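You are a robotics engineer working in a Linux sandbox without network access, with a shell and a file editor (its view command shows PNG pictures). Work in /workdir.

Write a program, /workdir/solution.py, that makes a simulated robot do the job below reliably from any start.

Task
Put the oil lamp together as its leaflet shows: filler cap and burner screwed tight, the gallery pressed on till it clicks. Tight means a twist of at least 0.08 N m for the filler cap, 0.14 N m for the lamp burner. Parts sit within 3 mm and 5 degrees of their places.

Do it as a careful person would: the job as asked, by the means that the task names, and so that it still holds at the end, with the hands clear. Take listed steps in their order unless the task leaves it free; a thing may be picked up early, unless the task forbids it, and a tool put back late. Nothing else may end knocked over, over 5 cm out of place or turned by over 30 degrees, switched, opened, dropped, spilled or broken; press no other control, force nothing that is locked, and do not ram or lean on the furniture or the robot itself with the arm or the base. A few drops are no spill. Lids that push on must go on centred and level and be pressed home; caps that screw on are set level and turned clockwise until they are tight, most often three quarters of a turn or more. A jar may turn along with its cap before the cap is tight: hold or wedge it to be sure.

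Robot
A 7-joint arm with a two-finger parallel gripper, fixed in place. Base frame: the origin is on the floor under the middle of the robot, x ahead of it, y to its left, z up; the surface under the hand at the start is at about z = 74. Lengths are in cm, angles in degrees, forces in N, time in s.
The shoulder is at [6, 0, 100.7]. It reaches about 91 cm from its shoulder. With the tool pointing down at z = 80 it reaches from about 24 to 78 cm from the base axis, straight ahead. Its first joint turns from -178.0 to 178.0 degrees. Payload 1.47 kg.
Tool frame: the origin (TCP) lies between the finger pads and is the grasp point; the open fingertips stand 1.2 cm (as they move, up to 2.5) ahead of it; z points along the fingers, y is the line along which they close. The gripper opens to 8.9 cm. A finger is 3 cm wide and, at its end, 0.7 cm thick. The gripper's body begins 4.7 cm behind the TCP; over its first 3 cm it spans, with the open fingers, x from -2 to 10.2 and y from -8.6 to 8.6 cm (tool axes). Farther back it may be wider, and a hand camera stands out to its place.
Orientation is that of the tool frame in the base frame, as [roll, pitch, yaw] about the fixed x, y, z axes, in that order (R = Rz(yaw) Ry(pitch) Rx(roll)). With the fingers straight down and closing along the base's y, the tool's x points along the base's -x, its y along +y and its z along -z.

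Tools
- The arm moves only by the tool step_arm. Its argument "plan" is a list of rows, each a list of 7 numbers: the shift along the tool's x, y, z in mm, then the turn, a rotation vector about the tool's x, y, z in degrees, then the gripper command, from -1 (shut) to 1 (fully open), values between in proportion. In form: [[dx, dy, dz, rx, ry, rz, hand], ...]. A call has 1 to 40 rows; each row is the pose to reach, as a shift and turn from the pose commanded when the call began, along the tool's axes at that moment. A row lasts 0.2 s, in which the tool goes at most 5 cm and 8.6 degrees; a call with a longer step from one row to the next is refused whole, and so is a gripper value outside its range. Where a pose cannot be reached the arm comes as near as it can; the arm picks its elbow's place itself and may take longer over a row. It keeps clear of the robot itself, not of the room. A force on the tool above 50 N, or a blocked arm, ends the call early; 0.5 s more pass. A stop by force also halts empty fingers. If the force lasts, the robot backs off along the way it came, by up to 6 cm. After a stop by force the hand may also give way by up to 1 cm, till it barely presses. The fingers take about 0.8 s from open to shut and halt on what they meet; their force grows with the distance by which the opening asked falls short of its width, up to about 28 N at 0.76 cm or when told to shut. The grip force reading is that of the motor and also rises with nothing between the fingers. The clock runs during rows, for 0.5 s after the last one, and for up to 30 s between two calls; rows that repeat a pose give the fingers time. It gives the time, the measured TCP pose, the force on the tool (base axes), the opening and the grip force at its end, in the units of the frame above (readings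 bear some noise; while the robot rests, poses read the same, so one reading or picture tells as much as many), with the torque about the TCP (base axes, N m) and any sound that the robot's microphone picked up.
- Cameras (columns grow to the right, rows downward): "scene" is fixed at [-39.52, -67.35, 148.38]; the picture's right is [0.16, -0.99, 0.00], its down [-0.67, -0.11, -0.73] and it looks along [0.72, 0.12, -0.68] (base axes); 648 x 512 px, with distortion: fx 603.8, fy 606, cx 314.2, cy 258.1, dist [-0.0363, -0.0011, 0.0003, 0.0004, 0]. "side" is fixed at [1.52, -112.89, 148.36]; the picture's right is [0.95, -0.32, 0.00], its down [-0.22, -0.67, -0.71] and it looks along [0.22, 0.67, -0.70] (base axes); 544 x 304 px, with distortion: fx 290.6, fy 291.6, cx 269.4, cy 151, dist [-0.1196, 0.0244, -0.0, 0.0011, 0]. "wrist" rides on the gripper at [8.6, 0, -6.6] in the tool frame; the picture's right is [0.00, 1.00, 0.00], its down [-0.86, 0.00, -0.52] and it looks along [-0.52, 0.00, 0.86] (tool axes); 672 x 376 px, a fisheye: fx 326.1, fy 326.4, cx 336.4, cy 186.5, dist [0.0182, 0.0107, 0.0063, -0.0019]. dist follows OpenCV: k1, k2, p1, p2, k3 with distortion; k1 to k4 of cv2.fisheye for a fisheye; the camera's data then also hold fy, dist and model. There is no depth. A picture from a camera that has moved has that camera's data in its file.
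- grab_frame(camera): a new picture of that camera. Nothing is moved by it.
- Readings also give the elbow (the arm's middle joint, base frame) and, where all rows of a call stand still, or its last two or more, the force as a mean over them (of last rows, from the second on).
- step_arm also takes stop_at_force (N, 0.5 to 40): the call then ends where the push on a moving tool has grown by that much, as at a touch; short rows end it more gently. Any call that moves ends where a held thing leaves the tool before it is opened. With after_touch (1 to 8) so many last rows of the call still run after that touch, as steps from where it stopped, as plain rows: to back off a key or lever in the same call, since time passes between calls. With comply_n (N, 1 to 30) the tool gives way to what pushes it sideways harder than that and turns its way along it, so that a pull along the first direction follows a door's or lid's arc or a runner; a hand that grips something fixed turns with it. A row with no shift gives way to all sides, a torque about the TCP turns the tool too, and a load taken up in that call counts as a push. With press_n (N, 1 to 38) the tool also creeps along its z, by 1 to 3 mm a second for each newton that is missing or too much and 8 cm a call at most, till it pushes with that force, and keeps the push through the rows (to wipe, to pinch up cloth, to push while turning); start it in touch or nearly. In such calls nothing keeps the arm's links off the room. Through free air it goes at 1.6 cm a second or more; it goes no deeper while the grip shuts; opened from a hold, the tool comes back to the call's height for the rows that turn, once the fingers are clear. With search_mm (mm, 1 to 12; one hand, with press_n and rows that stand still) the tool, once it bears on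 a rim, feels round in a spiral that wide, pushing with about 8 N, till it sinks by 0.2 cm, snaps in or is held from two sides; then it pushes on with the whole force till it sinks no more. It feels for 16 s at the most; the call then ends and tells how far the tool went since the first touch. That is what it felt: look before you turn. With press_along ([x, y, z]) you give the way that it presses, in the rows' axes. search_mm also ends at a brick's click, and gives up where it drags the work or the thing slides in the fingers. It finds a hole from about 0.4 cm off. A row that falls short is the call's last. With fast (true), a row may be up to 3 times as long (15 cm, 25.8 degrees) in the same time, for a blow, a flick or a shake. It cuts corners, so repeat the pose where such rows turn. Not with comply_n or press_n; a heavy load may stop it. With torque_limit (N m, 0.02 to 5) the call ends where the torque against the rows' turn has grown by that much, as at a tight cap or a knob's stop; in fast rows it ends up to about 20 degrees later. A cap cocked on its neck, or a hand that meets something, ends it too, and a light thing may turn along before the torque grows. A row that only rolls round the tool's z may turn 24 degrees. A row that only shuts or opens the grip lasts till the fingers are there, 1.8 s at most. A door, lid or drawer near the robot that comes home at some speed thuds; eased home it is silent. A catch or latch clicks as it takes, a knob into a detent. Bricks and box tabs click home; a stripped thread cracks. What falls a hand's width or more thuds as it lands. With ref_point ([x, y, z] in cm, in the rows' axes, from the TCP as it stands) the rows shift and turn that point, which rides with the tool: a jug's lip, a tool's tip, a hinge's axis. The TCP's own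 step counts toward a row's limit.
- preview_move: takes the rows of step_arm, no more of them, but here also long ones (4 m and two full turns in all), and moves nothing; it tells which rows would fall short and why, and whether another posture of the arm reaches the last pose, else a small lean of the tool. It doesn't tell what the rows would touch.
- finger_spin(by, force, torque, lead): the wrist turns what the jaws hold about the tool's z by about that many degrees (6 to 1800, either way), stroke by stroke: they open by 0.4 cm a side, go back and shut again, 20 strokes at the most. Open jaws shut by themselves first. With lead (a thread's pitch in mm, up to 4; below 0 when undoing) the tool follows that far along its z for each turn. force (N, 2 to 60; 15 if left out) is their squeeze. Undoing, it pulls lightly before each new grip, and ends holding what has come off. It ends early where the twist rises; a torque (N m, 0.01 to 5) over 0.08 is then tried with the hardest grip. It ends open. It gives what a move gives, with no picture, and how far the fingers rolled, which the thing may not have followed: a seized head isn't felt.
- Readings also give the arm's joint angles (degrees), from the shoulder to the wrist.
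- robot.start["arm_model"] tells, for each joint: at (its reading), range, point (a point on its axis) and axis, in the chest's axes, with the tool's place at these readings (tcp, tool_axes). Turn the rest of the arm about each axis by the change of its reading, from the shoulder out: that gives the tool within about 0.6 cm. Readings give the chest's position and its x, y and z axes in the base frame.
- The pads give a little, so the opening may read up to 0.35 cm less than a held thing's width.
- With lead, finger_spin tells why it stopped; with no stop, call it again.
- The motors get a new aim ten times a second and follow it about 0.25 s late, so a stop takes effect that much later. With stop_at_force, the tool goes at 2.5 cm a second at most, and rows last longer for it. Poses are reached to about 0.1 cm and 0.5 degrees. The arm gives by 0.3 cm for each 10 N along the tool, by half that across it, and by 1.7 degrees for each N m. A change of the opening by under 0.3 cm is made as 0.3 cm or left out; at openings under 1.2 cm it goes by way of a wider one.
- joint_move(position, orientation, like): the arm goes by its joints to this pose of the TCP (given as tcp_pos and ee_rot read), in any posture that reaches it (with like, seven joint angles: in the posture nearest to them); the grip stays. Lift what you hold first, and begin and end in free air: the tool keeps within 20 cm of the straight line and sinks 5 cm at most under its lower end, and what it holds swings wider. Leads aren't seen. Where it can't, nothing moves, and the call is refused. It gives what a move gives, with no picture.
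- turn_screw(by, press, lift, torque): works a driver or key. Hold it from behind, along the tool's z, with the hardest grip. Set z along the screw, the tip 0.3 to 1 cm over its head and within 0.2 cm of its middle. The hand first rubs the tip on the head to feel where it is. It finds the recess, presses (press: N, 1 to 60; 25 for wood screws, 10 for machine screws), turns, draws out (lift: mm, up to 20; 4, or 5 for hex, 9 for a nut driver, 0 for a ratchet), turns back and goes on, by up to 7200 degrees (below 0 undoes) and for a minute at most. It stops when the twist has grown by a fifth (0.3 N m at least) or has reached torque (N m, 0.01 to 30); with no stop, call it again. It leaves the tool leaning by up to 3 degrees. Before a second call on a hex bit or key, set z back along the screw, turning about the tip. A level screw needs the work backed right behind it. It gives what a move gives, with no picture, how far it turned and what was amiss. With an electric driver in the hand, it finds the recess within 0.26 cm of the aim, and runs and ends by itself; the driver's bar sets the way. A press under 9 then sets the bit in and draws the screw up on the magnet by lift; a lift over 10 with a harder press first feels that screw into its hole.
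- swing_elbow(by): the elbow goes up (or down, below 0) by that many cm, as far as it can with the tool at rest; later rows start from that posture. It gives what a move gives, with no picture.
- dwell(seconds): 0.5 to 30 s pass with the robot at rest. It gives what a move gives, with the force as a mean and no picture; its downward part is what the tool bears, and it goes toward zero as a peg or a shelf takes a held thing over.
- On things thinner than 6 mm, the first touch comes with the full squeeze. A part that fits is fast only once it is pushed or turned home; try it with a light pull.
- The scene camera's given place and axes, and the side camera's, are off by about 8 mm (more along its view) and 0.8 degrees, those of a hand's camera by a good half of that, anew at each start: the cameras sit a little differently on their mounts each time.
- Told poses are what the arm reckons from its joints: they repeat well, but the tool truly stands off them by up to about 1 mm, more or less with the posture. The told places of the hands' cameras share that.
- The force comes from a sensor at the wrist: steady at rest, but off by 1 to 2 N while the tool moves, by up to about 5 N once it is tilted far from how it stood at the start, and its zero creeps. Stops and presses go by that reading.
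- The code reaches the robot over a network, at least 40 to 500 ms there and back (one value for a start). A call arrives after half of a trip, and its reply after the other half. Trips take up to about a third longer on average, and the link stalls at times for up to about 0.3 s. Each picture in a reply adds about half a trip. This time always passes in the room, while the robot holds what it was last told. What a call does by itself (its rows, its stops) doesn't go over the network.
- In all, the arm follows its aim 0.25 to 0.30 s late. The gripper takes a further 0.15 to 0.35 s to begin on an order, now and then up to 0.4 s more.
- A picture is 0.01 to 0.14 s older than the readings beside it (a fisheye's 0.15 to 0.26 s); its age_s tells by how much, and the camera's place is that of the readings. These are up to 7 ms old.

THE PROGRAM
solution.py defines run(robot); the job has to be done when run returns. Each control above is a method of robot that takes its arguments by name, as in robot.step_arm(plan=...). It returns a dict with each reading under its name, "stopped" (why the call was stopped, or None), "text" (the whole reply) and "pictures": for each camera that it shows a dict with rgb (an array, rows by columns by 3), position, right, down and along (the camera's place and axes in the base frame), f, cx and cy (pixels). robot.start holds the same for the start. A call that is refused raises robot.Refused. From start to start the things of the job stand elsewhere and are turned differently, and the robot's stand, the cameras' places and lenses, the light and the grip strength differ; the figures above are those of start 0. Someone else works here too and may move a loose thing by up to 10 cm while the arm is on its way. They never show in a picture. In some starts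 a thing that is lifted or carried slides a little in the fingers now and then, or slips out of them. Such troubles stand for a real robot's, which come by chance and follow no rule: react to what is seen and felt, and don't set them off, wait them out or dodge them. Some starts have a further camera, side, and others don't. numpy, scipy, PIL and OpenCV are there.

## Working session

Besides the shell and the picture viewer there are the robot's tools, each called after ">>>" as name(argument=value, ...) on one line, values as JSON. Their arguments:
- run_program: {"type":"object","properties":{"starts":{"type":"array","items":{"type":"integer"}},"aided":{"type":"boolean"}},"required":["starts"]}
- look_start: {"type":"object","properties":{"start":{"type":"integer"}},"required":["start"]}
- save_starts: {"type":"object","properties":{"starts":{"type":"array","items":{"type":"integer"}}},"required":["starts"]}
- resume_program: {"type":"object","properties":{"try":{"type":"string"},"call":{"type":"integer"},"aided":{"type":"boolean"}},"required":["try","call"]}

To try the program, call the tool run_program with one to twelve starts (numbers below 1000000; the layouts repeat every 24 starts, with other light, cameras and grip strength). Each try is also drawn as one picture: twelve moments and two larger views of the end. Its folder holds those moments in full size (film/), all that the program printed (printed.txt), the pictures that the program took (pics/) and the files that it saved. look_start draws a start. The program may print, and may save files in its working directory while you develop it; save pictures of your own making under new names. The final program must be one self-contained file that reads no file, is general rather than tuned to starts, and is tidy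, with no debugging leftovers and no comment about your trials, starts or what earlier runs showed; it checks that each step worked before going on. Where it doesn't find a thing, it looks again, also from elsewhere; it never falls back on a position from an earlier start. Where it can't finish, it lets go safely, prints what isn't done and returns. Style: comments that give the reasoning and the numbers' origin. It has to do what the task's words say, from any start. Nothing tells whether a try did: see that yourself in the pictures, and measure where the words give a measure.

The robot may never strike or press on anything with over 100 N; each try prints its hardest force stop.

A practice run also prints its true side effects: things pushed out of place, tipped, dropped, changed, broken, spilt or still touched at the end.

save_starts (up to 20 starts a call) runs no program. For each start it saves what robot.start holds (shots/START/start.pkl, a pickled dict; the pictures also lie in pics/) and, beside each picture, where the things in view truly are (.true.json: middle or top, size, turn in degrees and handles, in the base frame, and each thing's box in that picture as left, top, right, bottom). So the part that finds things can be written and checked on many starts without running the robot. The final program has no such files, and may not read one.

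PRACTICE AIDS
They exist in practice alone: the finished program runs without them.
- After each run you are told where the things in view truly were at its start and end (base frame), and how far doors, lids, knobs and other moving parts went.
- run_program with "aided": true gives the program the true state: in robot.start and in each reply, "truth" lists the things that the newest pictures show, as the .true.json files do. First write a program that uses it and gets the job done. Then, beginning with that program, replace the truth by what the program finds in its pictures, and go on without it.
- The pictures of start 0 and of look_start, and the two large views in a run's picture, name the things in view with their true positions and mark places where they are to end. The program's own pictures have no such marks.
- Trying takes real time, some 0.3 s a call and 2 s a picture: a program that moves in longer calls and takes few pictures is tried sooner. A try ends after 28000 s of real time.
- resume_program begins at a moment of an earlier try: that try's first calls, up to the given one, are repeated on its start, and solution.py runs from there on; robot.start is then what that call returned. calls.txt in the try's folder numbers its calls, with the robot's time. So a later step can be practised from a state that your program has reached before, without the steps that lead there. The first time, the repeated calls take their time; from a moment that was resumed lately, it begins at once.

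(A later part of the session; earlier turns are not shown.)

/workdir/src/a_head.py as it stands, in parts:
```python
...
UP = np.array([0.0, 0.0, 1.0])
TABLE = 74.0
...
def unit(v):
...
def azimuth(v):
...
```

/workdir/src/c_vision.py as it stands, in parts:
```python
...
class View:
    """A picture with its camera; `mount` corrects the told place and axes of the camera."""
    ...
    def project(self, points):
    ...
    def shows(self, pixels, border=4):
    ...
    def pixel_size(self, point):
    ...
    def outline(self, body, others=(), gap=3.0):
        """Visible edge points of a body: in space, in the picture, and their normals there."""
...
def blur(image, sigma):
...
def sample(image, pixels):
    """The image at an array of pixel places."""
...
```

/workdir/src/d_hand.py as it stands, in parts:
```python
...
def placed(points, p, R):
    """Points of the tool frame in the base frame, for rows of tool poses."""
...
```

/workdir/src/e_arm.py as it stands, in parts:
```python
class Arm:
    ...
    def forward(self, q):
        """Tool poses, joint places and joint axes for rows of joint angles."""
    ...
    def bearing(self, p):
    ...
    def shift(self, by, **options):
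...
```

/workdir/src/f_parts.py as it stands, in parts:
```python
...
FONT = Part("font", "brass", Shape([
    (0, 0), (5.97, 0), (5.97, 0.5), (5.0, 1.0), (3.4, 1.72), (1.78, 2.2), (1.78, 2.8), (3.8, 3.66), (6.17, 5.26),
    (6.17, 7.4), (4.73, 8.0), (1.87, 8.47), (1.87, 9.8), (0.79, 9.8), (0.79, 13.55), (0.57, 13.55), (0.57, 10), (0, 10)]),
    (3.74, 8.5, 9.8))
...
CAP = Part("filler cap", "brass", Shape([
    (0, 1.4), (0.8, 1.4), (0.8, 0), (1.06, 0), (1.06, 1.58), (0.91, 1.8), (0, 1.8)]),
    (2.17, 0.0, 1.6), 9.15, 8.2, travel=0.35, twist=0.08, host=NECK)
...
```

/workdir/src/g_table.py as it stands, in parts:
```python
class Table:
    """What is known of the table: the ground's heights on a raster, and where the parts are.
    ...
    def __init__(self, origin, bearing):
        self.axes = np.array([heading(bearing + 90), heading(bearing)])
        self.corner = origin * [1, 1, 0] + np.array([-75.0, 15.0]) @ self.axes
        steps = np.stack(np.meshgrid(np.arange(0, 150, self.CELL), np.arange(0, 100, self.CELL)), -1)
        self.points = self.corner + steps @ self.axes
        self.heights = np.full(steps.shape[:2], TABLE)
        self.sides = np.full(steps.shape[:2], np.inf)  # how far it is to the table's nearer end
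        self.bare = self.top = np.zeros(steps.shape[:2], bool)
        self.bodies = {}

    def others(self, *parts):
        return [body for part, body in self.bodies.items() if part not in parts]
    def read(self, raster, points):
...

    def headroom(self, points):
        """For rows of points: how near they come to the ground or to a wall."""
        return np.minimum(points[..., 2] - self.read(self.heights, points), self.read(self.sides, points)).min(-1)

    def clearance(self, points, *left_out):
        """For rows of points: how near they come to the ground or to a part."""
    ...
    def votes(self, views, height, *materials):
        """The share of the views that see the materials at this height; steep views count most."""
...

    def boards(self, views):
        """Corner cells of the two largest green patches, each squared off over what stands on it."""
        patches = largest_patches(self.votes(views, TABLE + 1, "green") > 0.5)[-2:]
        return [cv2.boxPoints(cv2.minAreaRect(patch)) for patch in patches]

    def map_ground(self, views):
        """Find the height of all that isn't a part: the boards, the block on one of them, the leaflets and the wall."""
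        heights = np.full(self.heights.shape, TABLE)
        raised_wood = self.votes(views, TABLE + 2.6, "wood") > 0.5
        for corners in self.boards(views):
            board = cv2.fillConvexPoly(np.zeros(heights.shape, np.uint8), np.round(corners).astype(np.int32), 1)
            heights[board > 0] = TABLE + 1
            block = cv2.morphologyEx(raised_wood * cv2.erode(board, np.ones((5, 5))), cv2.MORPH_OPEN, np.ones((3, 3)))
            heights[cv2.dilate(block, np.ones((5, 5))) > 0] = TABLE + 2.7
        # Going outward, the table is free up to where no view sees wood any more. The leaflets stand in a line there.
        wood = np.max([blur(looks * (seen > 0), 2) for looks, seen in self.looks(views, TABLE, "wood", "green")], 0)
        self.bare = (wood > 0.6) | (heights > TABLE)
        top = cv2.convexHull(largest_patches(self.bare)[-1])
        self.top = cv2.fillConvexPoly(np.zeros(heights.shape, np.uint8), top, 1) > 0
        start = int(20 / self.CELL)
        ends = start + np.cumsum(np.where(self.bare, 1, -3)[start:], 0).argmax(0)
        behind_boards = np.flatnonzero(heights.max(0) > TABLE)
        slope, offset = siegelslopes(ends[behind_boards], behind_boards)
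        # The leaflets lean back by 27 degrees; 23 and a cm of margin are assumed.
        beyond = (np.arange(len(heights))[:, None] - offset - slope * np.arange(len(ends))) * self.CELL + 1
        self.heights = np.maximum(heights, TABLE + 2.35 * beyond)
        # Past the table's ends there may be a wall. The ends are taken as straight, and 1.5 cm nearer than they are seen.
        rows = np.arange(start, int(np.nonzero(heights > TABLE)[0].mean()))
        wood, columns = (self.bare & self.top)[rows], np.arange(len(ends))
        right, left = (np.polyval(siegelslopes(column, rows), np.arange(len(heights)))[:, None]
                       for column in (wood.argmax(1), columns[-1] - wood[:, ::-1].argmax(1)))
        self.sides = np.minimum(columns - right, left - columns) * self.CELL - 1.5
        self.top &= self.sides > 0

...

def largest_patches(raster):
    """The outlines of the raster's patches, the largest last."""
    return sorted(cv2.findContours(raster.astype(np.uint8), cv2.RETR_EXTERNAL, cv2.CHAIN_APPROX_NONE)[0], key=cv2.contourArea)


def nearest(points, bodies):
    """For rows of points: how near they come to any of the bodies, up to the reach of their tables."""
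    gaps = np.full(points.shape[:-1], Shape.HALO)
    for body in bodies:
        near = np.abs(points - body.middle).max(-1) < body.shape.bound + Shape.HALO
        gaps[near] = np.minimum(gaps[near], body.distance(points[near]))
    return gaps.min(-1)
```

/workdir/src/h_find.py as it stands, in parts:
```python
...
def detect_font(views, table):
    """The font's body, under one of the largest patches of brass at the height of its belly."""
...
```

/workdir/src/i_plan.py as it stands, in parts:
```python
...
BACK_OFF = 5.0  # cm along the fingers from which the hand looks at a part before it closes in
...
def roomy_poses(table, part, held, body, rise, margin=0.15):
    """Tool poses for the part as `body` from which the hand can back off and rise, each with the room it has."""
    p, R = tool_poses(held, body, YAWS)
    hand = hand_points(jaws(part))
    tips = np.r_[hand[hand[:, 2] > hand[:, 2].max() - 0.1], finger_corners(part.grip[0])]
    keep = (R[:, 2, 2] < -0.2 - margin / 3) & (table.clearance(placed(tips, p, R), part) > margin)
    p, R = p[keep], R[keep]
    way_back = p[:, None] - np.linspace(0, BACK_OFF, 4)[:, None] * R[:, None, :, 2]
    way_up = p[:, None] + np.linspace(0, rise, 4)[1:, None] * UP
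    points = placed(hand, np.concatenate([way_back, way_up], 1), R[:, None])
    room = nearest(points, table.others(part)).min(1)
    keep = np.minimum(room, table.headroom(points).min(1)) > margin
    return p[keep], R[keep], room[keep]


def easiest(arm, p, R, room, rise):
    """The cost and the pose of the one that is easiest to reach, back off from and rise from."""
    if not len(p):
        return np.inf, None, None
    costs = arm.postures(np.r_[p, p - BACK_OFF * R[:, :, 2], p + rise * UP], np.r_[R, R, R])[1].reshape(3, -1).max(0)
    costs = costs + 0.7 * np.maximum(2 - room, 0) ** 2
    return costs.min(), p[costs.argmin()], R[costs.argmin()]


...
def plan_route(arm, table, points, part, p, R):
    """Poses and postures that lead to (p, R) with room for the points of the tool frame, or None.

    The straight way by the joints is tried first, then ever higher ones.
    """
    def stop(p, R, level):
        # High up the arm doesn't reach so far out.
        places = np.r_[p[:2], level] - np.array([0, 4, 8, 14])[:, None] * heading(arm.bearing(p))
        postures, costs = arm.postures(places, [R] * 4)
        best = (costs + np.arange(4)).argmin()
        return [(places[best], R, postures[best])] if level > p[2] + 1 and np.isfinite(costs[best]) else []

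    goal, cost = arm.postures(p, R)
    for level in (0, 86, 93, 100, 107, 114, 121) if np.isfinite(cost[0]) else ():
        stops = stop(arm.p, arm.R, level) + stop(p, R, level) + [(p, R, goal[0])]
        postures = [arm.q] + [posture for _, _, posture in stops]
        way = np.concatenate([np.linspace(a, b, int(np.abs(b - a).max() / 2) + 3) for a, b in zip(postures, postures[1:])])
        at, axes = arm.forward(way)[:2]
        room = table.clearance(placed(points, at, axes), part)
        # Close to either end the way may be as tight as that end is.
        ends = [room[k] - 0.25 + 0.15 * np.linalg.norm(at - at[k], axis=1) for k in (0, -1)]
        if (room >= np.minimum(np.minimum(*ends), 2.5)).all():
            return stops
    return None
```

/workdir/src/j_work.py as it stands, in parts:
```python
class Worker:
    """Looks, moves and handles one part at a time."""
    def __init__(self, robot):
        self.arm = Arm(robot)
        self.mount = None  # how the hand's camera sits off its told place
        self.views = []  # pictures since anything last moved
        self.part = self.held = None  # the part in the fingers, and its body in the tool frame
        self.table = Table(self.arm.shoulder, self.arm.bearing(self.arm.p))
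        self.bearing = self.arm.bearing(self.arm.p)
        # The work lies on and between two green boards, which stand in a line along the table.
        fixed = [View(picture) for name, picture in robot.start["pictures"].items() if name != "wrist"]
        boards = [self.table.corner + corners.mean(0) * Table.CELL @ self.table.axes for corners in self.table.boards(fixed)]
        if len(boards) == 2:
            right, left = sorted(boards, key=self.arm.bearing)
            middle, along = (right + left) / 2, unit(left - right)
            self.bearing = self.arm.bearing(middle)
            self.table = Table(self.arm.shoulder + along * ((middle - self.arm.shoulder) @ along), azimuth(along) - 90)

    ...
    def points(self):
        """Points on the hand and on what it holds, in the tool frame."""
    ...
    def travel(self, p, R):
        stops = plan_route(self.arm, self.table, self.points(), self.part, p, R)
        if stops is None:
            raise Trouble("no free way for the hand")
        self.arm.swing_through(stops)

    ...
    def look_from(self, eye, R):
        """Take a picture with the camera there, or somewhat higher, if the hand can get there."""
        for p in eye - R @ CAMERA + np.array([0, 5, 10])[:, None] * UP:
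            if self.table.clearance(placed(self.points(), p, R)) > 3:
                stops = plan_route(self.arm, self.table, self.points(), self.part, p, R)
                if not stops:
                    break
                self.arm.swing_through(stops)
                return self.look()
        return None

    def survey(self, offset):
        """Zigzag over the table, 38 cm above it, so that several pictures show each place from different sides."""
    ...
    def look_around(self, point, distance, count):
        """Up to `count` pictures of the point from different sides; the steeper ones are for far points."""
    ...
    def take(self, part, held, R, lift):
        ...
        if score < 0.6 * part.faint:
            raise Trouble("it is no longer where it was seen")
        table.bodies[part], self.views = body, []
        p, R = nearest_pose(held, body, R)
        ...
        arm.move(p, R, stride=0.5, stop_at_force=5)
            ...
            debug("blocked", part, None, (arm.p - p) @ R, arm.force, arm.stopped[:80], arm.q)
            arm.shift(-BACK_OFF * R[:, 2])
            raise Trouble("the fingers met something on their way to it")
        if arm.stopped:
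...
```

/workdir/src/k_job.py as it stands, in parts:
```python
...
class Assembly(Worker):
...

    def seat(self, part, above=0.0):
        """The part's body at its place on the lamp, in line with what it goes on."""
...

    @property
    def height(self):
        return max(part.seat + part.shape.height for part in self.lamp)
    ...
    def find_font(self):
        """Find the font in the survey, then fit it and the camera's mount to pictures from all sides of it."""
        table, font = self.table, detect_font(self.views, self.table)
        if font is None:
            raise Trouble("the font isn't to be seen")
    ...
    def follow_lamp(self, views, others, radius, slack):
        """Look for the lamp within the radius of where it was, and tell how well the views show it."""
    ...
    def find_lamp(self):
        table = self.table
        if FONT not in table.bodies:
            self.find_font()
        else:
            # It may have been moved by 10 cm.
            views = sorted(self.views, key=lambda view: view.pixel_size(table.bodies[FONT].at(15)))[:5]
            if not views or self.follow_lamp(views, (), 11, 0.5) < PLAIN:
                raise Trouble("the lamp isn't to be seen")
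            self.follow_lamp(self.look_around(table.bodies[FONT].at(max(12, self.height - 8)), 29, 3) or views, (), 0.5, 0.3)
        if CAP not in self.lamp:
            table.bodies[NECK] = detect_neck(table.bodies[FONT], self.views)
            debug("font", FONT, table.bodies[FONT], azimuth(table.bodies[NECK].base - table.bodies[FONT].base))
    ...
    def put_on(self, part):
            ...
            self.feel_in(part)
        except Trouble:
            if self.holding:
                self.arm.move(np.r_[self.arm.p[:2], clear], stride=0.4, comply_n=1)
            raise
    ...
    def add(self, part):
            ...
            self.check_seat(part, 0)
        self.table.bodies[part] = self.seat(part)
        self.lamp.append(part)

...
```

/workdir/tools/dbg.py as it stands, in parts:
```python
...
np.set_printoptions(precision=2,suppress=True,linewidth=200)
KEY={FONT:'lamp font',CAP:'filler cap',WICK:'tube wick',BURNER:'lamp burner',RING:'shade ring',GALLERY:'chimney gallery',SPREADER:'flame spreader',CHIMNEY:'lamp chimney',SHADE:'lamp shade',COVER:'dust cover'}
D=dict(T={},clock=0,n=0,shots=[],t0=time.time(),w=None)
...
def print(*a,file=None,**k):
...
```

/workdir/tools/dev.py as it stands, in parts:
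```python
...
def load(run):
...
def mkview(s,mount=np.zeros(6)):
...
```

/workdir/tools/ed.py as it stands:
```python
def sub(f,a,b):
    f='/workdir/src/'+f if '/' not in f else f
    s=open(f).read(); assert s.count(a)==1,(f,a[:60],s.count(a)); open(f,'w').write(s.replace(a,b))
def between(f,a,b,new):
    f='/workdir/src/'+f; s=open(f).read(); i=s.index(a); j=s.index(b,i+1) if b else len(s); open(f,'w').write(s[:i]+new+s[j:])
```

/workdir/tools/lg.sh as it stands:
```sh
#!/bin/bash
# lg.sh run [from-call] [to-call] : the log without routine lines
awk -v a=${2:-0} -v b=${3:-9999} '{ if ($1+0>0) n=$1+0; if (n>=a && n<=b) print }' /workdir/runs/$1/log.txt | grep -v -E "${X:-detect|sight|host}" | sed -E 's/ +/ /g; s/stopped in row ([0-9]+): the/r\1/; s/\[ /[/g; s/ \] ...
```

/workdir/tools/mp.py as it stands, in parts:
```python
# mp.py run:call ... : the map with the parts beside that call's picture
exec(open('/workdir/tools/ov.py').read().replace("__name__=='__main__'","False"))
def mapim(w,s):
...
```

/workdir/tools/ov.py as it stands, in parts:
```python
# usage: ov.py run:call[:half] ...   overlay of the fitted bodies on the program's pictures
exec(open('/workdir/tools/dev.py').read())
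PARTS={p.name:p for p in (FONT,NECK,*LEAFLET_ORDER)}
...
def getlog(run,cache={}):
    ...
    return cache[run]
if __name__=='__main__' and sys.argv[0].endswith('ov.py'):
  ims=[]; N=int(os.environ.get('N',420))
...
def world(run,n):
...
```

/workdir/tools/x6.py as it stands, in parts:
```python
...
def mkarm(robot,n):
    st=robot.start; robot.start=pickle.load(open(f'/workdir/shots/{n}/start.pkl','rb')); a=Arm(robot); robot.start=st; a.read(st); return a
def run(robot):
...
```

View /workdir/v/a.png

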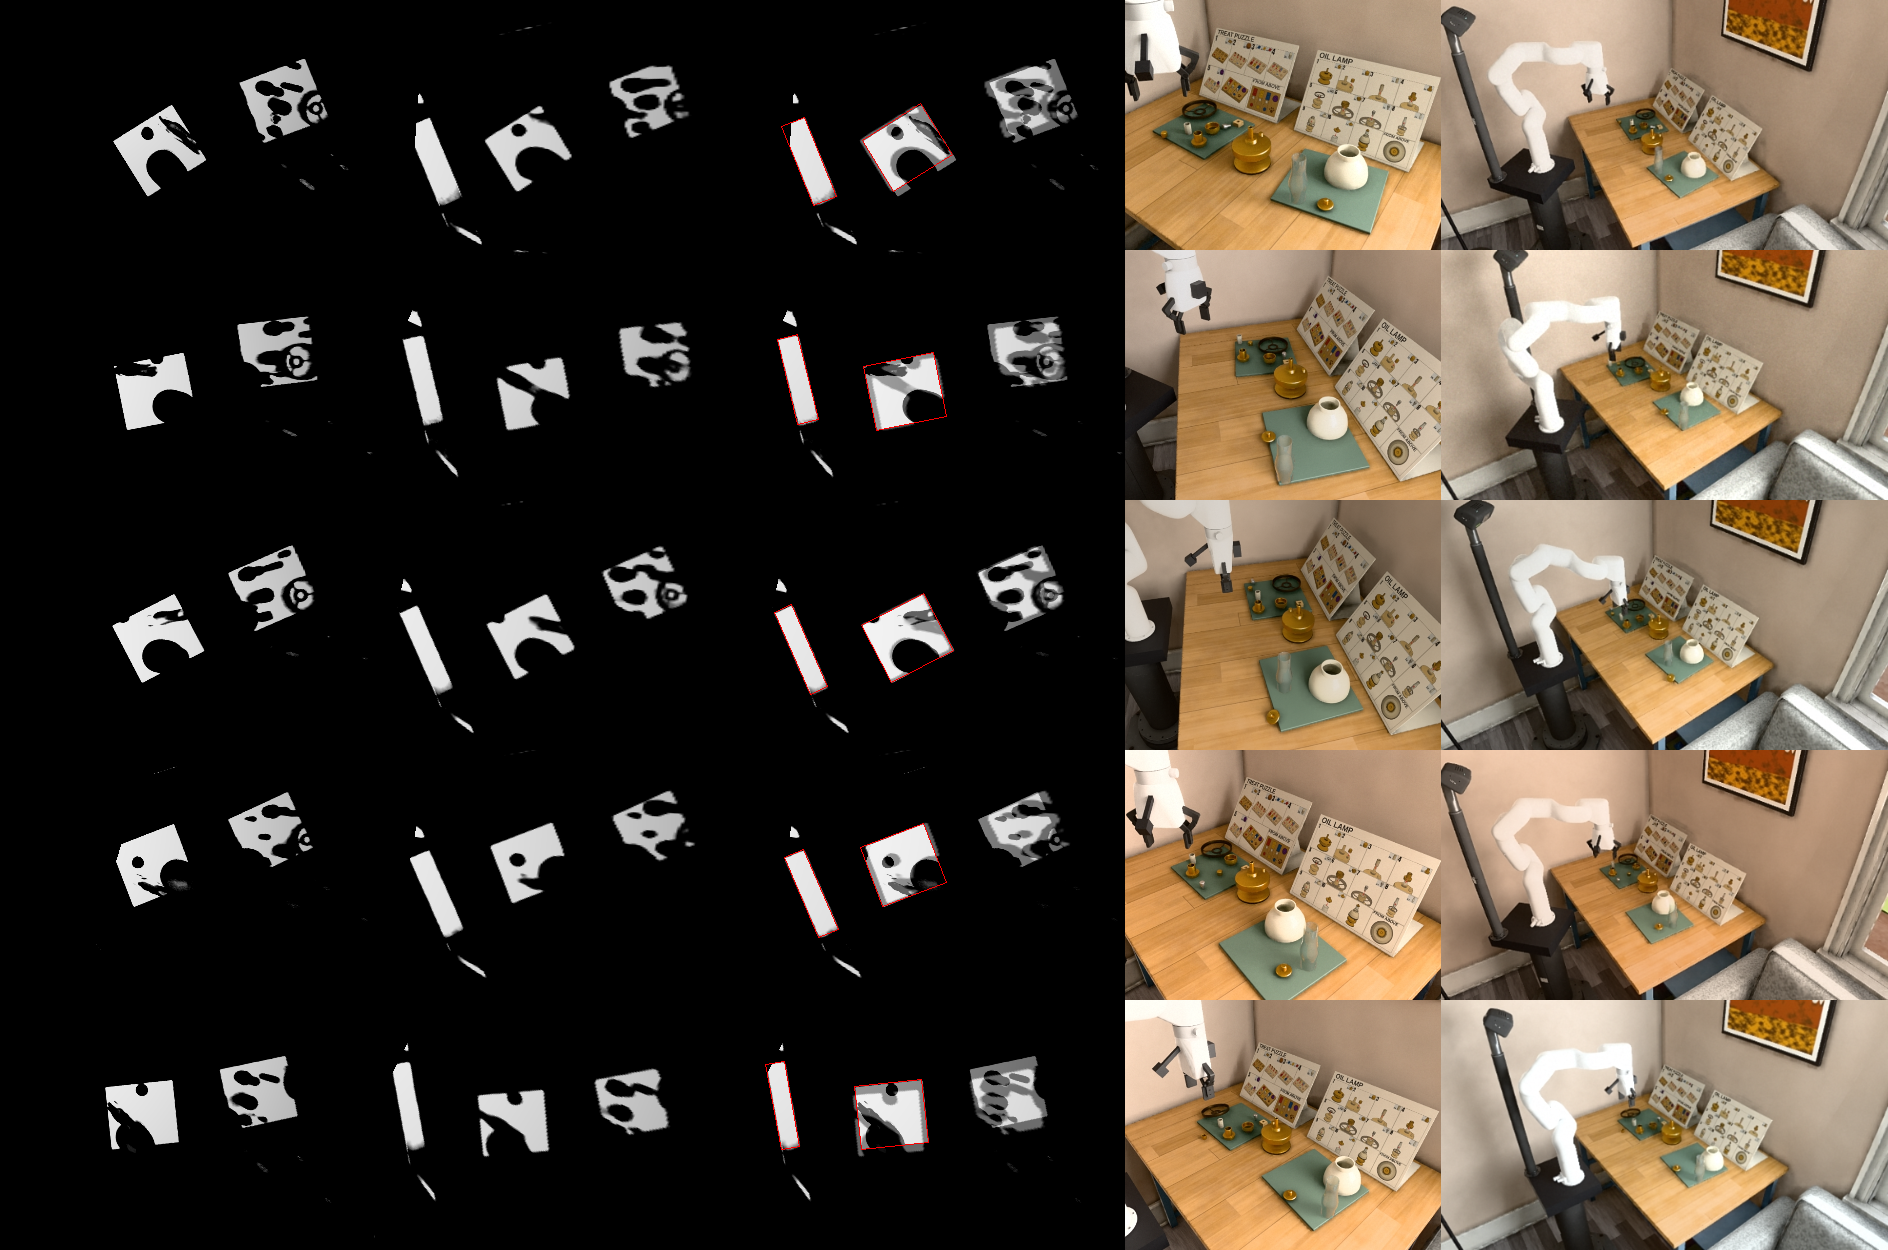

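```bash
cd /workdir; export OMP_NUM_THREADS=1 OPENBLAS_NUM_THREADS=1; cat > /tmp/e.py <<'E'
import sys; sys.path.insert(0,'/workdir/tools')
from ed import *
between('g_table.py','    def boards(self, views):','    def map_ground','''    def boards(self, views):
        """Corner cells of the two broadest green patches, each squared off over what stands on it."""
        green = cv2.morphologyEx(np.uint8(self.votes(views, TABLE + 1, "green") > 0.45), cv2.MORPH_CLOSE, np.ones((9, 9)))
        boxes = sorted(map(cv2.minAreaRect, patches(green)), key=lambda box: min(box[1]))
        return [cv2.boxPoints(box) for box in boxes[-2:]]

''')
sub('g_table.py','cv2.convexHull(largest_patches(self.bare)[-1])','cv2.convexHull(max(patches(self.bare), key=cv2.contourArea))')
between('g_table.py','def largest_patches','def nearest','''def patches(raster):
    """The outlines of the raster's patches."""
    return cv2.findContours(raster.astype(np.uint8), cv2.RETR_EXTERNAL, cv2.CHAIN_APPROX_NONE)[0]


''')
between('j_work.py','        self.table = Table(self.arm.shoulder, self.arm.bearing(self.arm.p))','    @property\n    def carried','''        self.bearing = self.arm.bearing(self.arm.p)  # of the middle of the work
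        self.table = Table(self.arm.shoulder, self.bearing)
        fixed = [View(picture) for name, picture in robot.start["pictures"].items() if name != "wrist"]
        # The first raster may cut a board off.
        self.orient(fixed)
        self.orient(fixed)

    def orient(self, views):
        """Lay the raster along the two green boards, on and between which the work lies; tells how far off it was."""
        arm, table, before = self.arm, self.table, self.bearing
        boards = [table.corner + corners.mean(0) * Table.CELL @ table.axes for corners in table.boards(views)]
        if len(boards) == 2:
            right, left = sorted(boards, key=arm.bearing)
            middle, along = (right + left) / 2, unit(left - right)
            self.bearing = arm.bearing(middle)
            self.table = Table(arm.shoulder + along * ((middle - arm.shoulder) @ along), azimuth(along) - 90)
        return abs(self.bearing - before)

''')
sub('k_job.py','''        table, font = self.table, detect_font(self.views, self.table)
''','''        if self.orient(self.views) > 10:
            self.survey(0)
        table, font = self.table, detect_font(self.views, self.table)
''')
sub('k_job.py','''        table = self.table
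        if FONT not in table.bodies:
            self.find_font()
        else:
''','''        if FONT not in self.table.bodies:
            self.find_font()
        else:
            font = self.table.bodies[FONT]
''')
sub('k_job.py','view.pixel_size(table.bodies[FONT].at(15)))[:5]','view.pixel_size(font.at(15)))[:5]')
sub('k_job.py','''            self.follow_lamp(self.look_around(table.bodies[FONT].at(max(12, self.height - 8)), 29, 3) or views, (), 0.5, 0.3)
        if CAP not in self.lamp:
''','''            close = self.look_around(self.table.bodies[FONT].at(max(12, self.height - 8)), 29, 3)
            self.follow_lamp(close or views, (), 0.5, 0.3)
        if CAP not in self.lamp:
            table = self.table
''')
between('i_plan.py','    goal, cost = arm.postures(p, R)','    return None','''    (goal, cost), tight = arm.postures(p, R), []
    for level in (0, 86, 93, 100, 107, 114, 121) if np.isfinite(cost[0]) else ():
        stops = stop(arm.p, arm.R, level) + stop(p, R, level) + [(p, R, goal[0])]
        postures = [arm.q] + [posture for _, _, posture in stops]
        way = np.concatenate([np.linspace(a, b, int(np.abs(b - a).max() / 2) + 3) for a, b in zip(postures, postures[1:])])
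        at, axes = arm.forward(way)[:2]
        room = table.clearance(placed(points, at, axes), part)
        # Close to either end the way may be as tight as that end is. Else it is to have 2.5 cm, at a pinch 1 cm.
        ends = np.minimum(*(room[k] - 0.25 + 0.15 * np.linalg.norm(at - at[k], axis=1) for k in (0, -1)))
        lack = np.maximum(np.minimum(ends, 2.5) - room, 0).sum()
        if lack == 0:
            return stops
        if (room >= np.minimum(ends, 1)).all():
            tight.append((lack, stops))
''')
sub('i_plan.py','''            tight.append((lack, stops))
    return None''','''            tight.append((lack, stops))
    return min(tight, key=first, default=(0, None))[1]''')
E
python3 /tmp/e.py; cat > /tmp/r6.py <<'E'
exec(open('/workdir/tools/ov.py').read().replace("__name__=='__main__'","False"))
for n in list(range(44))+[118]:
    f=f'/workdir/shots/{n}/start.pkl'
    class Rb: start=pickle.load(open(f,'rb'))
    w=Worker(Rb); Rb.start['pictures'].pop('side',0); w2=Worker(Rb); T={}
    for g in glob.glob(f'/workdir/shots/{n}/pics/*.true.json'):
        j=json.load(open(g)); T.update({x['name']:x for x in (j if isinstance(j,list) else j.get('things',[]))})
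    fb=w.arm.bearing(np.array(T['lamp font']['centre'])) if 'lamp font' in T else np.nan
    print(n,f"{w.bearing-fb:.0f}/{w2.bearing-fb:.0f}",end='; ')
ims=[]
for r in sorted(os.path.basename(os.path.dirname(f)) for f in glob.glob('/workdir/runs/03[345]_*/log.pkl')):
    L=getlog(r); V=[mkview(s,L['mount']) for s in L['shots'][:9]]; w,_=world(r,99); w.orient(V); w.orient(V); t=w.table; t.map_ground(V)
    c=max(t.boards(V),key=lambda c:c[:,0].mean()).mean(0).astype(int); sl=np.s_[c[1]-45:c[1]+45,c[0]-45:c[0]+45]
    im=np.dstack([t.votes(V,TABLE+2.6,'pale'),(t.heights==TABLE+1)*0.3+(t.heights==TABLE+2.7)*0.7,t.votes(V,TABLE+2.6,'wood')])[sl]
    pts=t.points[sl]+UP*(TABLE+2.6); num=0;den=1e-6
    for v in V:
        px=v.project(pts); wt=(v.shows(px)*unit(v.eye-pts)[...,2]**6)[...,None]; num=num+sample(v.image,px)*wt; den=den+wt
    im=cv2.resize(np.vstack([(np.clip(im,0,1)*255).astype(np.uint8),(num/den)[...,::-1].astype(np.uint8)]),None,fx=2.4,fy=2.4); cv2.putText(im,r[9:],(2,14),0,0.5,(255,255,255),1); ims.append(im)
cv2.imwrite('/workdir/v/a.png',np.vstack([np.hstack(ims[i:i+8]) for i in range(0,24,8)]))
E
python3 /tmp/r6.py
```

```text
0 2/3; 1 -2/-3; 2 -3/-3; 3 0/0; 4 -0/1; 5 -0/-0; 6 -4/-4; 7 -0/-0; 8 0/0; 9 -2/-2; 10 -4/-3; 11 -2/-2; 12 -1/-1; 13 1/-0; 14 -3/-3; 15 -1/-3; 16 -4/-4; 17 -2/-4; 18 -2/-2; 19 -2/-3; 20 1/0; 21 -0/0; 22 1/1; 23 -2/-2; 24 3/4; 25 -1/-0; 26 -1/-1; 27 0/2; 28 2/3; 29 -2/-2; 30 -4/-5; 31 1/1; 32 -0/-1; 33 -3/-3; 34 -2/-2; 35 -2/-2; 36 -6/-6; 37 0/1; 38 0/1; 39 0/-2; 40 -7/-7; 41 -1/-0; 42 -3/-2; 43 -2/-1; 118 -3/-2; 
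```

View /workdir/v/a.png

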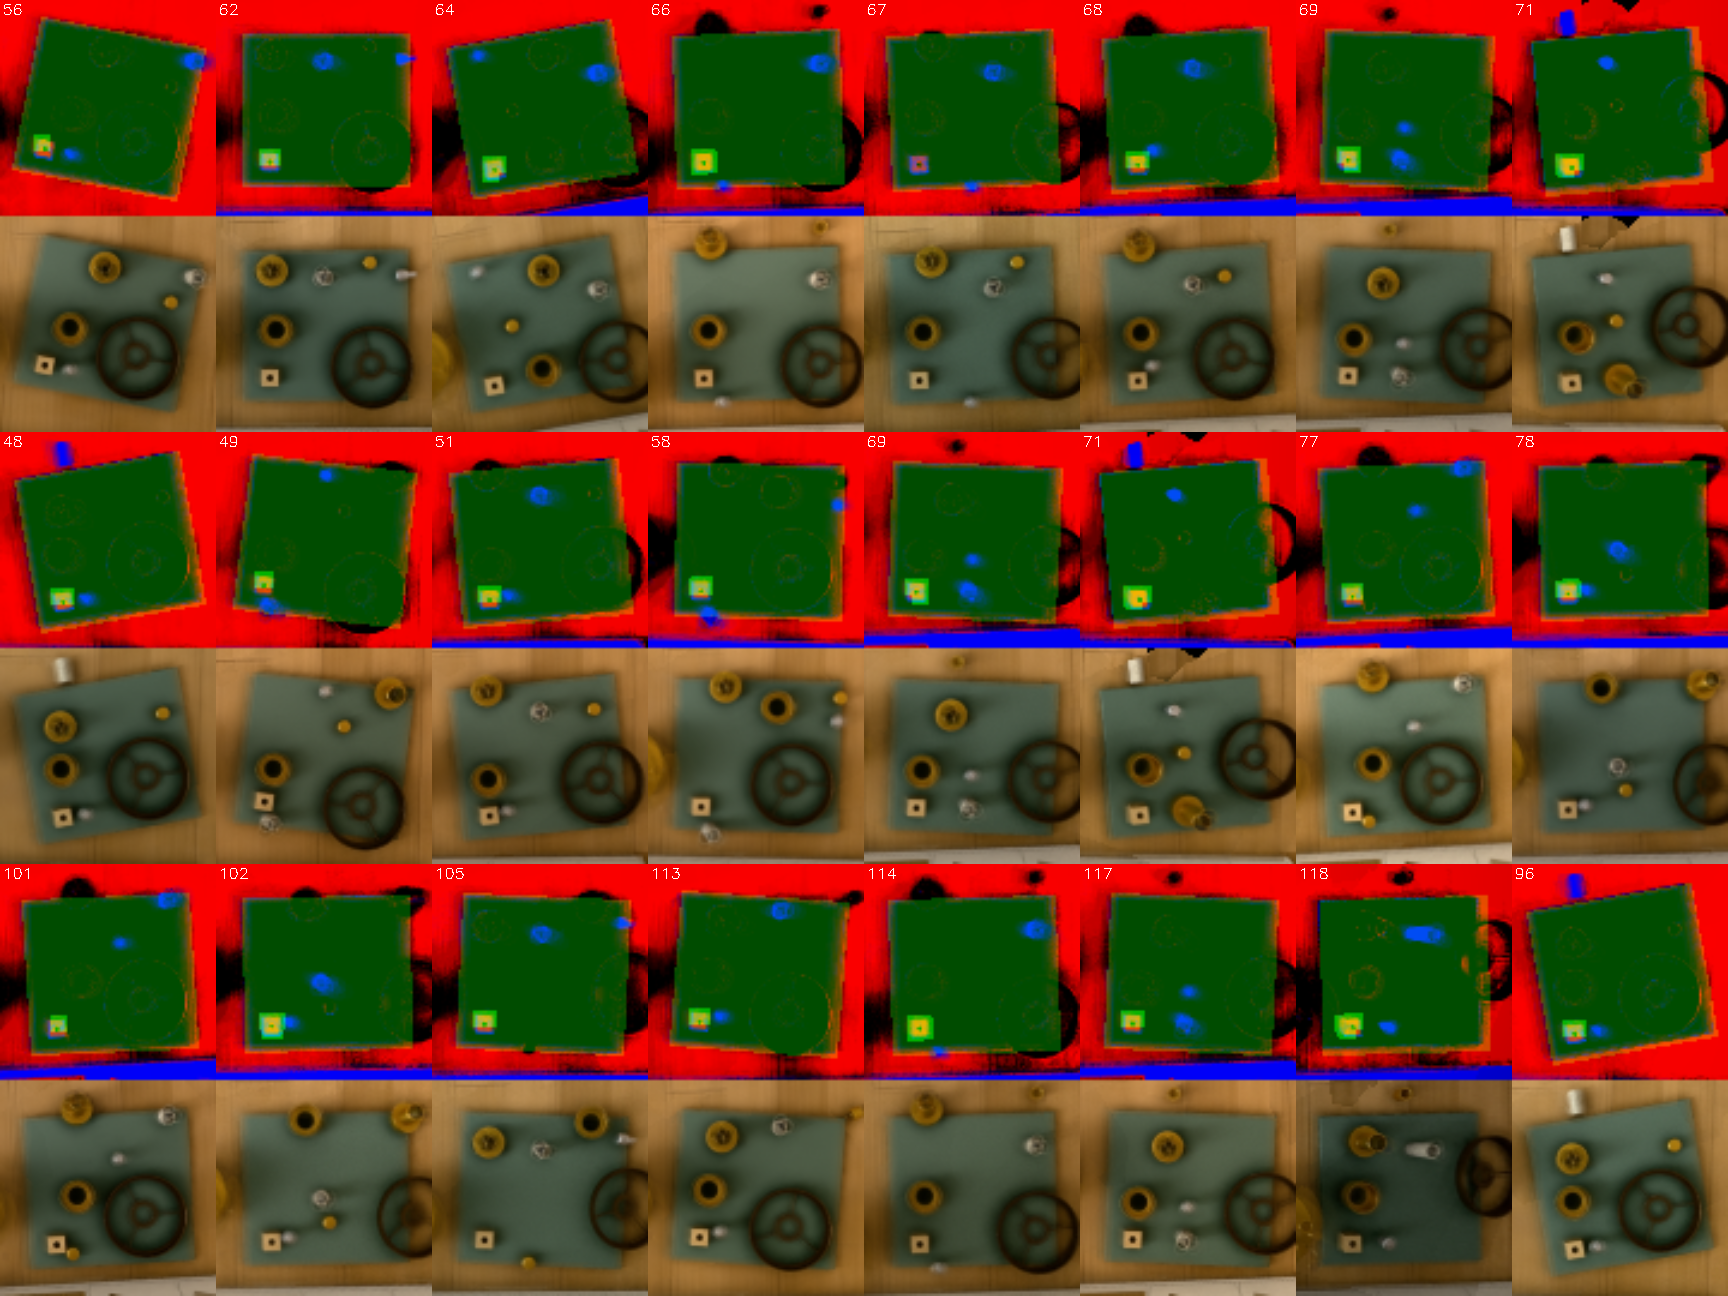

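```bash
cd /workdir; export OMP_NUM_THREADS=1 OPENBLAS_NUM_THREADS=1; cat > /tmp/e.py <<'E'
import sys; sys.path.insert(0,'/workdir/tools')
from ed import *
between('g_table.py','        raised_wood = self.votes','        # Going outward','''        raised_wood = self.votes(views, TABLE + 2.6, "wood")
        for corners in self.boards(views):
            board = self.cells(corners)
            heights[board] = TABLE + 1
            # The block is 2.8 cm square and stands square to its board; 4 mm are added all round.
            match = blur(cv2.blur(raised_wood * minimum_filter(board, 9), (7, 7)), 1)
            _, best, _, middle = cv2.minMaxLoc(match)
            if best > 0.2:
                heights[self.cells(middle + unit(corners - corners.mean(0)) * 2.5 / self.CELL)] = TABLE + 2.7
''')
sub('g_table.py','''        top = cv2.convexHull(max(patches(self.bare), key=cv2.contourArea))
        self.top = cv2.fillConvexPoly(np.zeros(heights.shape, np.uint8), top, 1) > 0
''','''        self.top = self.cells(cv2.convexHull(max(patches(self.bare), key=cv2.contourArea)))
''')
sub('g_table.py','''    def headroom(self, points):''','''    def cells(self, corners):
        """The cells inside a convex outline."""
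        return cv2.fillConvexPoly(np.zeros(self.heights.shape, np.uint8), np.round(corners).astype(np.int32), 1) > 0

    def headroom(self, points):''')
sub('g_table.py','''        self.bodies = {}
''','''        self.bodies = {}
        self.balks = []  # tool poses at which the present step has gone wrong
''')
sub('i_plan.py','''    """Tool poses for the part as `body` from which the hand can back off and rise, each with the room it has."""''','''    """Tool poses for the part as `body` from which the hand can back off and rise, each with a cost for its risks."""''')
sub('i_plan.py','''    return p[keep], R[keep], room[keep]


def easiest(arm, p, R, room, rise):''','''    risks = 0.7 * np.maximum(2 - room, 0) ** 2
    # What has gone wrong once is tried with the fingers turned another way.
    for at, axes in table.balks:
        risks += 2.5 * (np.linalg.norm((p - at)[:, :2], axis=1) < BACK_OFF + 1) * (np.abs(R[:, :, 1] @ axes[:, 1]) > 0.85)
    return p[keep], R[keep], risks[keep]


def easiest(arm, p, R, risks, rise):''')
sub('i_plan.py','''    costs = arm.postures(np.r_[p, p - BACK_OFF * R[:, :, 2], p + rise * UP], np.r_[R, R, R])[1].reshape(3, -1).max(0)
    costs = costs + 0.7 * np.maximum(2 - room, 0) ** 2
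''','''    costs = risks + arm.postures(np.r_[p, p - BACK_OFF * R[:, :, 2], p + rise * UP], np.r_[R, R, R])[1].reshape(3, -1).max(0)
''')
sub('j_work.py','''        if stops is None:
            raise''','''        if stops is None:
            self.table.balks.append((p, R))
            raise''')
sub('j_work.py','''            arm.shift(-BACK_OFF * R[:, 2])
''','''            table.balks.append((p, R))
            arm.shift(-BACK_OFF * R[:, 2])
''')
sub('k_job.py','''        except Trouble:
            if self.holding:''','''        except Trouble:
            self.table.balks.append((self.arm.p, self.arm.R))
            if self.holding:''')
sub('k_job.py','''        self.table.bodies[part] = self.seat(part)
        self.lamp.append(part)''','''        self.table.bodies[part], self.table.balks = self.seat(part), []
        self.lamp.append(part)''')
E
python3 /tmp/e.py; sed -i 's/^for n in list(range(44))+\[118\]:/for n in []:/' /tmp/r6.py; python3 /tmp/r6.py; python3 -c "
import cv2; im=cv2.imread('v/a.png'); cv2.imwrite('v/a.png',__import__('numpy').vstack([im[0:216],im[432:648],im[864:1080]]))"; for f in runs/03[1-5]*/log.txt; do grep -E "(lower|ease) ring" $f | sed -E 's/stopped in.*//; s/ +/ /g; s/\[ /[/g' | cut -d' ' -f3,5- | tr '\n' '|' | cut -c1-230; echo; done | grep .;  W=130 tools/lg.sh 035_start117 268 290; W=130 tools/lg.sh 035_start105 490 556 | tail -22
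```

```text
lower e[-0.15 -0.09 -0.22] tilt 0/1 -0.23 [-0.1 0.5 -0.2] |
lower e[-0.06 -0.1 -0.32] tilt 0/2 -0.23 [-0.1 -0.2 -0.1] |
lower e[0.01 -0.02 -0.13] tilt 0/2 -0.14 [-0.1 0.1 -0.9] |
lower e[-0.15 0.16 -1.02] tilt 0/3 2.17 [-1.8 -0.9 0.3] |ease e[-0.3 0.37 -0.6 ] tilt 4/1 -0.21 [0.1 0.4 -0.6] |
lower e[0.09 -0.02 0.04] tilt 0/3 3.13 [0.7 -2.4 0. ] |ease e[0.02 0.05 0.05] tilt 1/3 3.14 [0.7 -2.4 0. ] |lower e[0.02 0. -0.01] tilt 0/1 -0.02 [1. -1. -0.2] |
lower e[0.05 0.09 0.29] tilt 0/0 1.18 [0.2 0.2 -0.5] |ease e[-0.01 0.09 -0.21] tilt 1/5 -0.02 [0. 0.6 2.9] |
lower e[0.17 0.06 -0.39] tilt 0/1 -0.40 [-0.1 -0.3 -0.2] |
lower e[-0.06 -0.03 -0.14] tilt 0/1 -0.15 [-0.5 1.1 0. ] |
lower e[-0.02 0. -0.22] tilt 0/1 -0.23 [-1.1 0.5 -1.5] |
lower e[-0.05 0.02 -0.03] tilt 0/0 2.46 [-1.6 0.2 -0.5] |ease e[0.01 0.07 -0.49] tilt 0/4 -0.40 [-0.6 1. 2.8] |
lower e[0.05 -0.08 -0.48] tilt 0/3 -0.39 [-0.1 0. -0.4] |
lower e[0.03 0.05 -0.34] tilt 0/1 2.35 [-0.4 2.5 -0.5] |ease e[0. 0.02 -0.72] tilt 1/5 -0.53 [-0.6 0.9 3. ] |
lower e[0.07 -0.06 0.33] tilt 0/2 1.92 [-0.4 -0.7 -0.7] |ease e[-0.01 -0.05 -0.16] tilt 2/5 0.03 [-1.5 -0.1 2.9] |
lower e[0.04 0.06 -0.37] tilt 0/2 -0.28 [0.2 0.6 0.2] |
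lower e[-0.16 -0.07 -0.35] tilt 0/2 2.64 [-0.7 0.2 -0.3] |ease e[-0.15 -0.07 -0.36] tilt 1/3 -0.27 [0. 0.3 2.3] |
lower e[-0.07 -0.06 -0.29] tilt 0/3 -0.20 [-0.5 -0.2 -1. ] |
lower e[-0.12 -0.07 -0.15] tilt 0/1 -0.16 [-0.3 -0.3 -0.4] |
lower e[-0. 0.05 0.25] tilt 0/1 2.14 [1. 0.7 -1.1] |ease e[0.03 0.06 -0.3 ] tilt 2/7 -0.01 [-0.3 1. 3.3] |
lower e[0.01 -0.04 0.02] tilt 0/2 3.11 [-0.6 -1. -0.1] |lower e[-0.03 0.01 0.26] tilt 0/1 2.05 [-0.1 -1.2 -1.1] |ease e[-0.03 0.04 -0.25] tilt 1/5 -0.06 [-0.2 -1.5 2.7] |
lower e[0.12 0.12 0.25] tilt 0/1 3.14 [1. 2.4 -0.8] |lower e[-0.12 0.13 -0.42] tilt 0/3 -0.33 [0.8 0.5 -0.4] |
lower e[-0.02 0.03 -0.38] tilt 0/2 2.21 [-1.5 1. -1. ] |ease e[-0.05 0.03 -0.95] tilt 2/7 -0.66 [0. 2.3 4. ] |
lower e[-0.04 -0.04 -0.5 ] tilt 0/3 -0.41 [-0.4 -0.1 -0.4] |
lower e[-0.07 -0.01 -0.17] tilt 0/1 -0.18 [-0.3 -0.7 -1.6] |
lower e[-0.03 -0.04 0.08] tilt 0/2 0.07 [0.5 -0.3 -0.8] |
lower e[0.1 0.08 0.1 ] tilt 0/2 3.19 [0. 0.8 -1. ] |lower e[0.05 0.06 0.25] tilt 0/1 3.04 [0.2 0.8 -0.7] |lower e[-0.16 0.05 -0.35] tilt 0/2 2.54 [-0.2 0.3 -0.9] |ease e[-0.15 0.07 -1.03] tilt 1/7 -0.74 [-0.1 1.6 2.6] |lower e[-0.
lower e[0.02 0.07 -0.24] tilt 0/2 -0.25 [-0.4 0.1 0.2] |
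lower e[-0.02 0.13 -0.5 ] tilt 0/3 -0.41 [-0.1 0.4 -0.7] |
lower e[-0.16 -0.1 -0.09] tilt 0/2 -0.10 [-0.8 0.2 -0.9] |
lower e[0.02 0.02 -0.18] tilt 0/1 -0.19 [0.4 0.3 -0.2] |
lower e[-0.35 0.08 -1.4 ] tilt 0/4 1.69 [-0.4 1.4 0.2] |ease e[-0.35 0.07 -1.17] tilt 1/4 0.62 [-0.9 -0.1 0.2] |lower e[-0.32 0.06 -1.97] tilt 0/4 1.12 [-0.4 0.7 0.1] |ease e[-0.39 0.04 -2.34] tilt 0/8 0.45 [-0.3 -0.4 1.3] |lower 
lower e[-0.08 -0.14 0.05] tilt 0/2 0.14 [-0.7 -0.4 -0.1] |
269 493s held ring e[-0.38 0.09 -0.47] tilt 1/3 T[-0.34 0.2 0.47] 0.24 [0.01 0.01 -0.] 0.66
271 497s lower ring e[-0.35 0.08 -1.4] tilt 0/4 1.69 [-0.4 1.4 0.2] r9 force on
272 502s ease ring e[-0.35 0.07 -1.17] tilt 1/4 0.62 [-0.9 -0.1 0.2] 
274 505s held ring e[-0.51 -0.06 -0.85] tilt 1/5 T[-0.34 0.35 0.86] 0.18 [-0.01 0.02 0.78] 1.16
276 510s lower ring e[-0.32 0.06 -1.97] tilt 0/4 1.12 [-0.4 0.7 0.1] r11 force o
277 514s ease ring e[-0.39 0.04 -2.34] tilt 0/8 0.45 [-0.3 -0.4 1.3] 
279 516s held ring e[-0.48 0.2 -1.56] tilt 13/0 T[-0.52 0.14 1.56] 0.11 [-0.2 0. -0.03] 12.78
281 522s lower ring e[-0.19 -0.26 -2.05] tilt 0/14 0.74 [-1.7 -0.5 -0.2] r12 force o
282 525s ease ring e[-0.17 -0.27 -2.37] tilt 1/15 0.12 [0.6 0.1 2.8] 
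285 528s sits ring e[0.08 -0.17 -1.29] tilt 0/15 0.12 [0.01 -0.01 1.2] 0.10 1
514 975s lower shade e[-0.01 0.03 0.02] tilt 0/1 0.96 [0.4 1.8 -0.5] r4 force on
516 977s held shade e[-0.01 0.05 -0.04] tilt 0/1 T[-0.04 -0.04 -0.] 0.30 [0.02 0.02 0.03] 0.13
518 980s lower shade e[-0. -0.02 -0.03] tilt 0/1 0.90 [0.3 2. -1.5] r4 force on
520 982s held shade e[0.01 -0.01 0.02] tilt 0/1 T[0.02 0.01 -0.] 0.29 [-0.01 0.01 -0.01] 0.16
522 986s lower shade e[-0.06 0.03 -0.05] tilt 0/1 0.89 [0.4 2.4 0.1] r4 force on
524 987s held shade e[-0.03 0.05 0.04] tilt 0/1 T[0.02 -0.04 -0.05] 0.27 [-0.04 -0. -0.06] 0.21
526 991s lower shade e[-0.04 0.05 0.03] tilt 0/1 0.96 [0.2 1.9 -0.4] r4 force on
528 992s held shade e[-0.04 -0.04 0.04] tilt 0/1 T[0.02 0.05 -0.05] 0.29 [0. -0.01 0.01] 0.11
530 996s lower shade e[-0.08 -0.03 -0.04] tilt 0/1 0.89 [0. 2.3 -0.1] r4 force on
532 998s held shade e[-0.05 0.02 0.03] tilt 0/1 T[-0. -0. -0.06] 0.27 [0.02 -0.02 0.04] 0.17
534 1002s lower shade e[-0.09 0.09 -0.03] tilt 0/1 0.90 [0.2 2. -0.5] r4 force on
536 1003s held shade e[-0. -0.04 -0.07] tilt 0/0 T[-0.05 0.04 0.04] 0.30 [-0. 0.04 -0.] 0.17
538 1007s lower shade e[-0.02 0.02 0.02] tilt 0/0 0.75 [0. 2.4 -2.5] r4 force on
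540 1009s held shade e[-0.08 0.01 -0.02] tilt 0/0 T[-0.05 0.02 -0.06] 0.29 [0.01 -0.01 0.02] 0.09
542 1013s lower shade e[-0.01 -0.01 0.02] tilt 0/1 0.95 [0.2 2.1 0.] r4 force on
544 1014s held shade e[-0.05 -0.01 -0.06] tilt 0/0 T[-0.07 0.02 -0.01] 0.28 [-0.02 0.01 -0.04] 0.13
546 1018s lower shade e[-0.07 0.06 -0.02] tilt 0/1 0.91 [0.4 2.6 -0.5] r4 force on
548 1019s held shade e[-0.09 0.04 -0.03] tilt 0/1 T[-0.08 -0.02 -0.06] 0.25 [0.01 0. 0.01] 0.03
550 1023s lower shade e[-0.06 0.03 0.02] tilt 0/1 0.95 [0.1 2.3 -0.1] r4 force on
552 1025s held shade e[-0. -0.03 -0.02] tilt 0/1 T[-0.02 0.03 0.01] 0.28 [0. -0.01 0.] 0.04
554 1028s lower shade e[-0.01 -0. 0.] tilt 0/0 0.93 [0.6 2.5 -0.6] r4 force on
shade: it doesn't go onto its place
```

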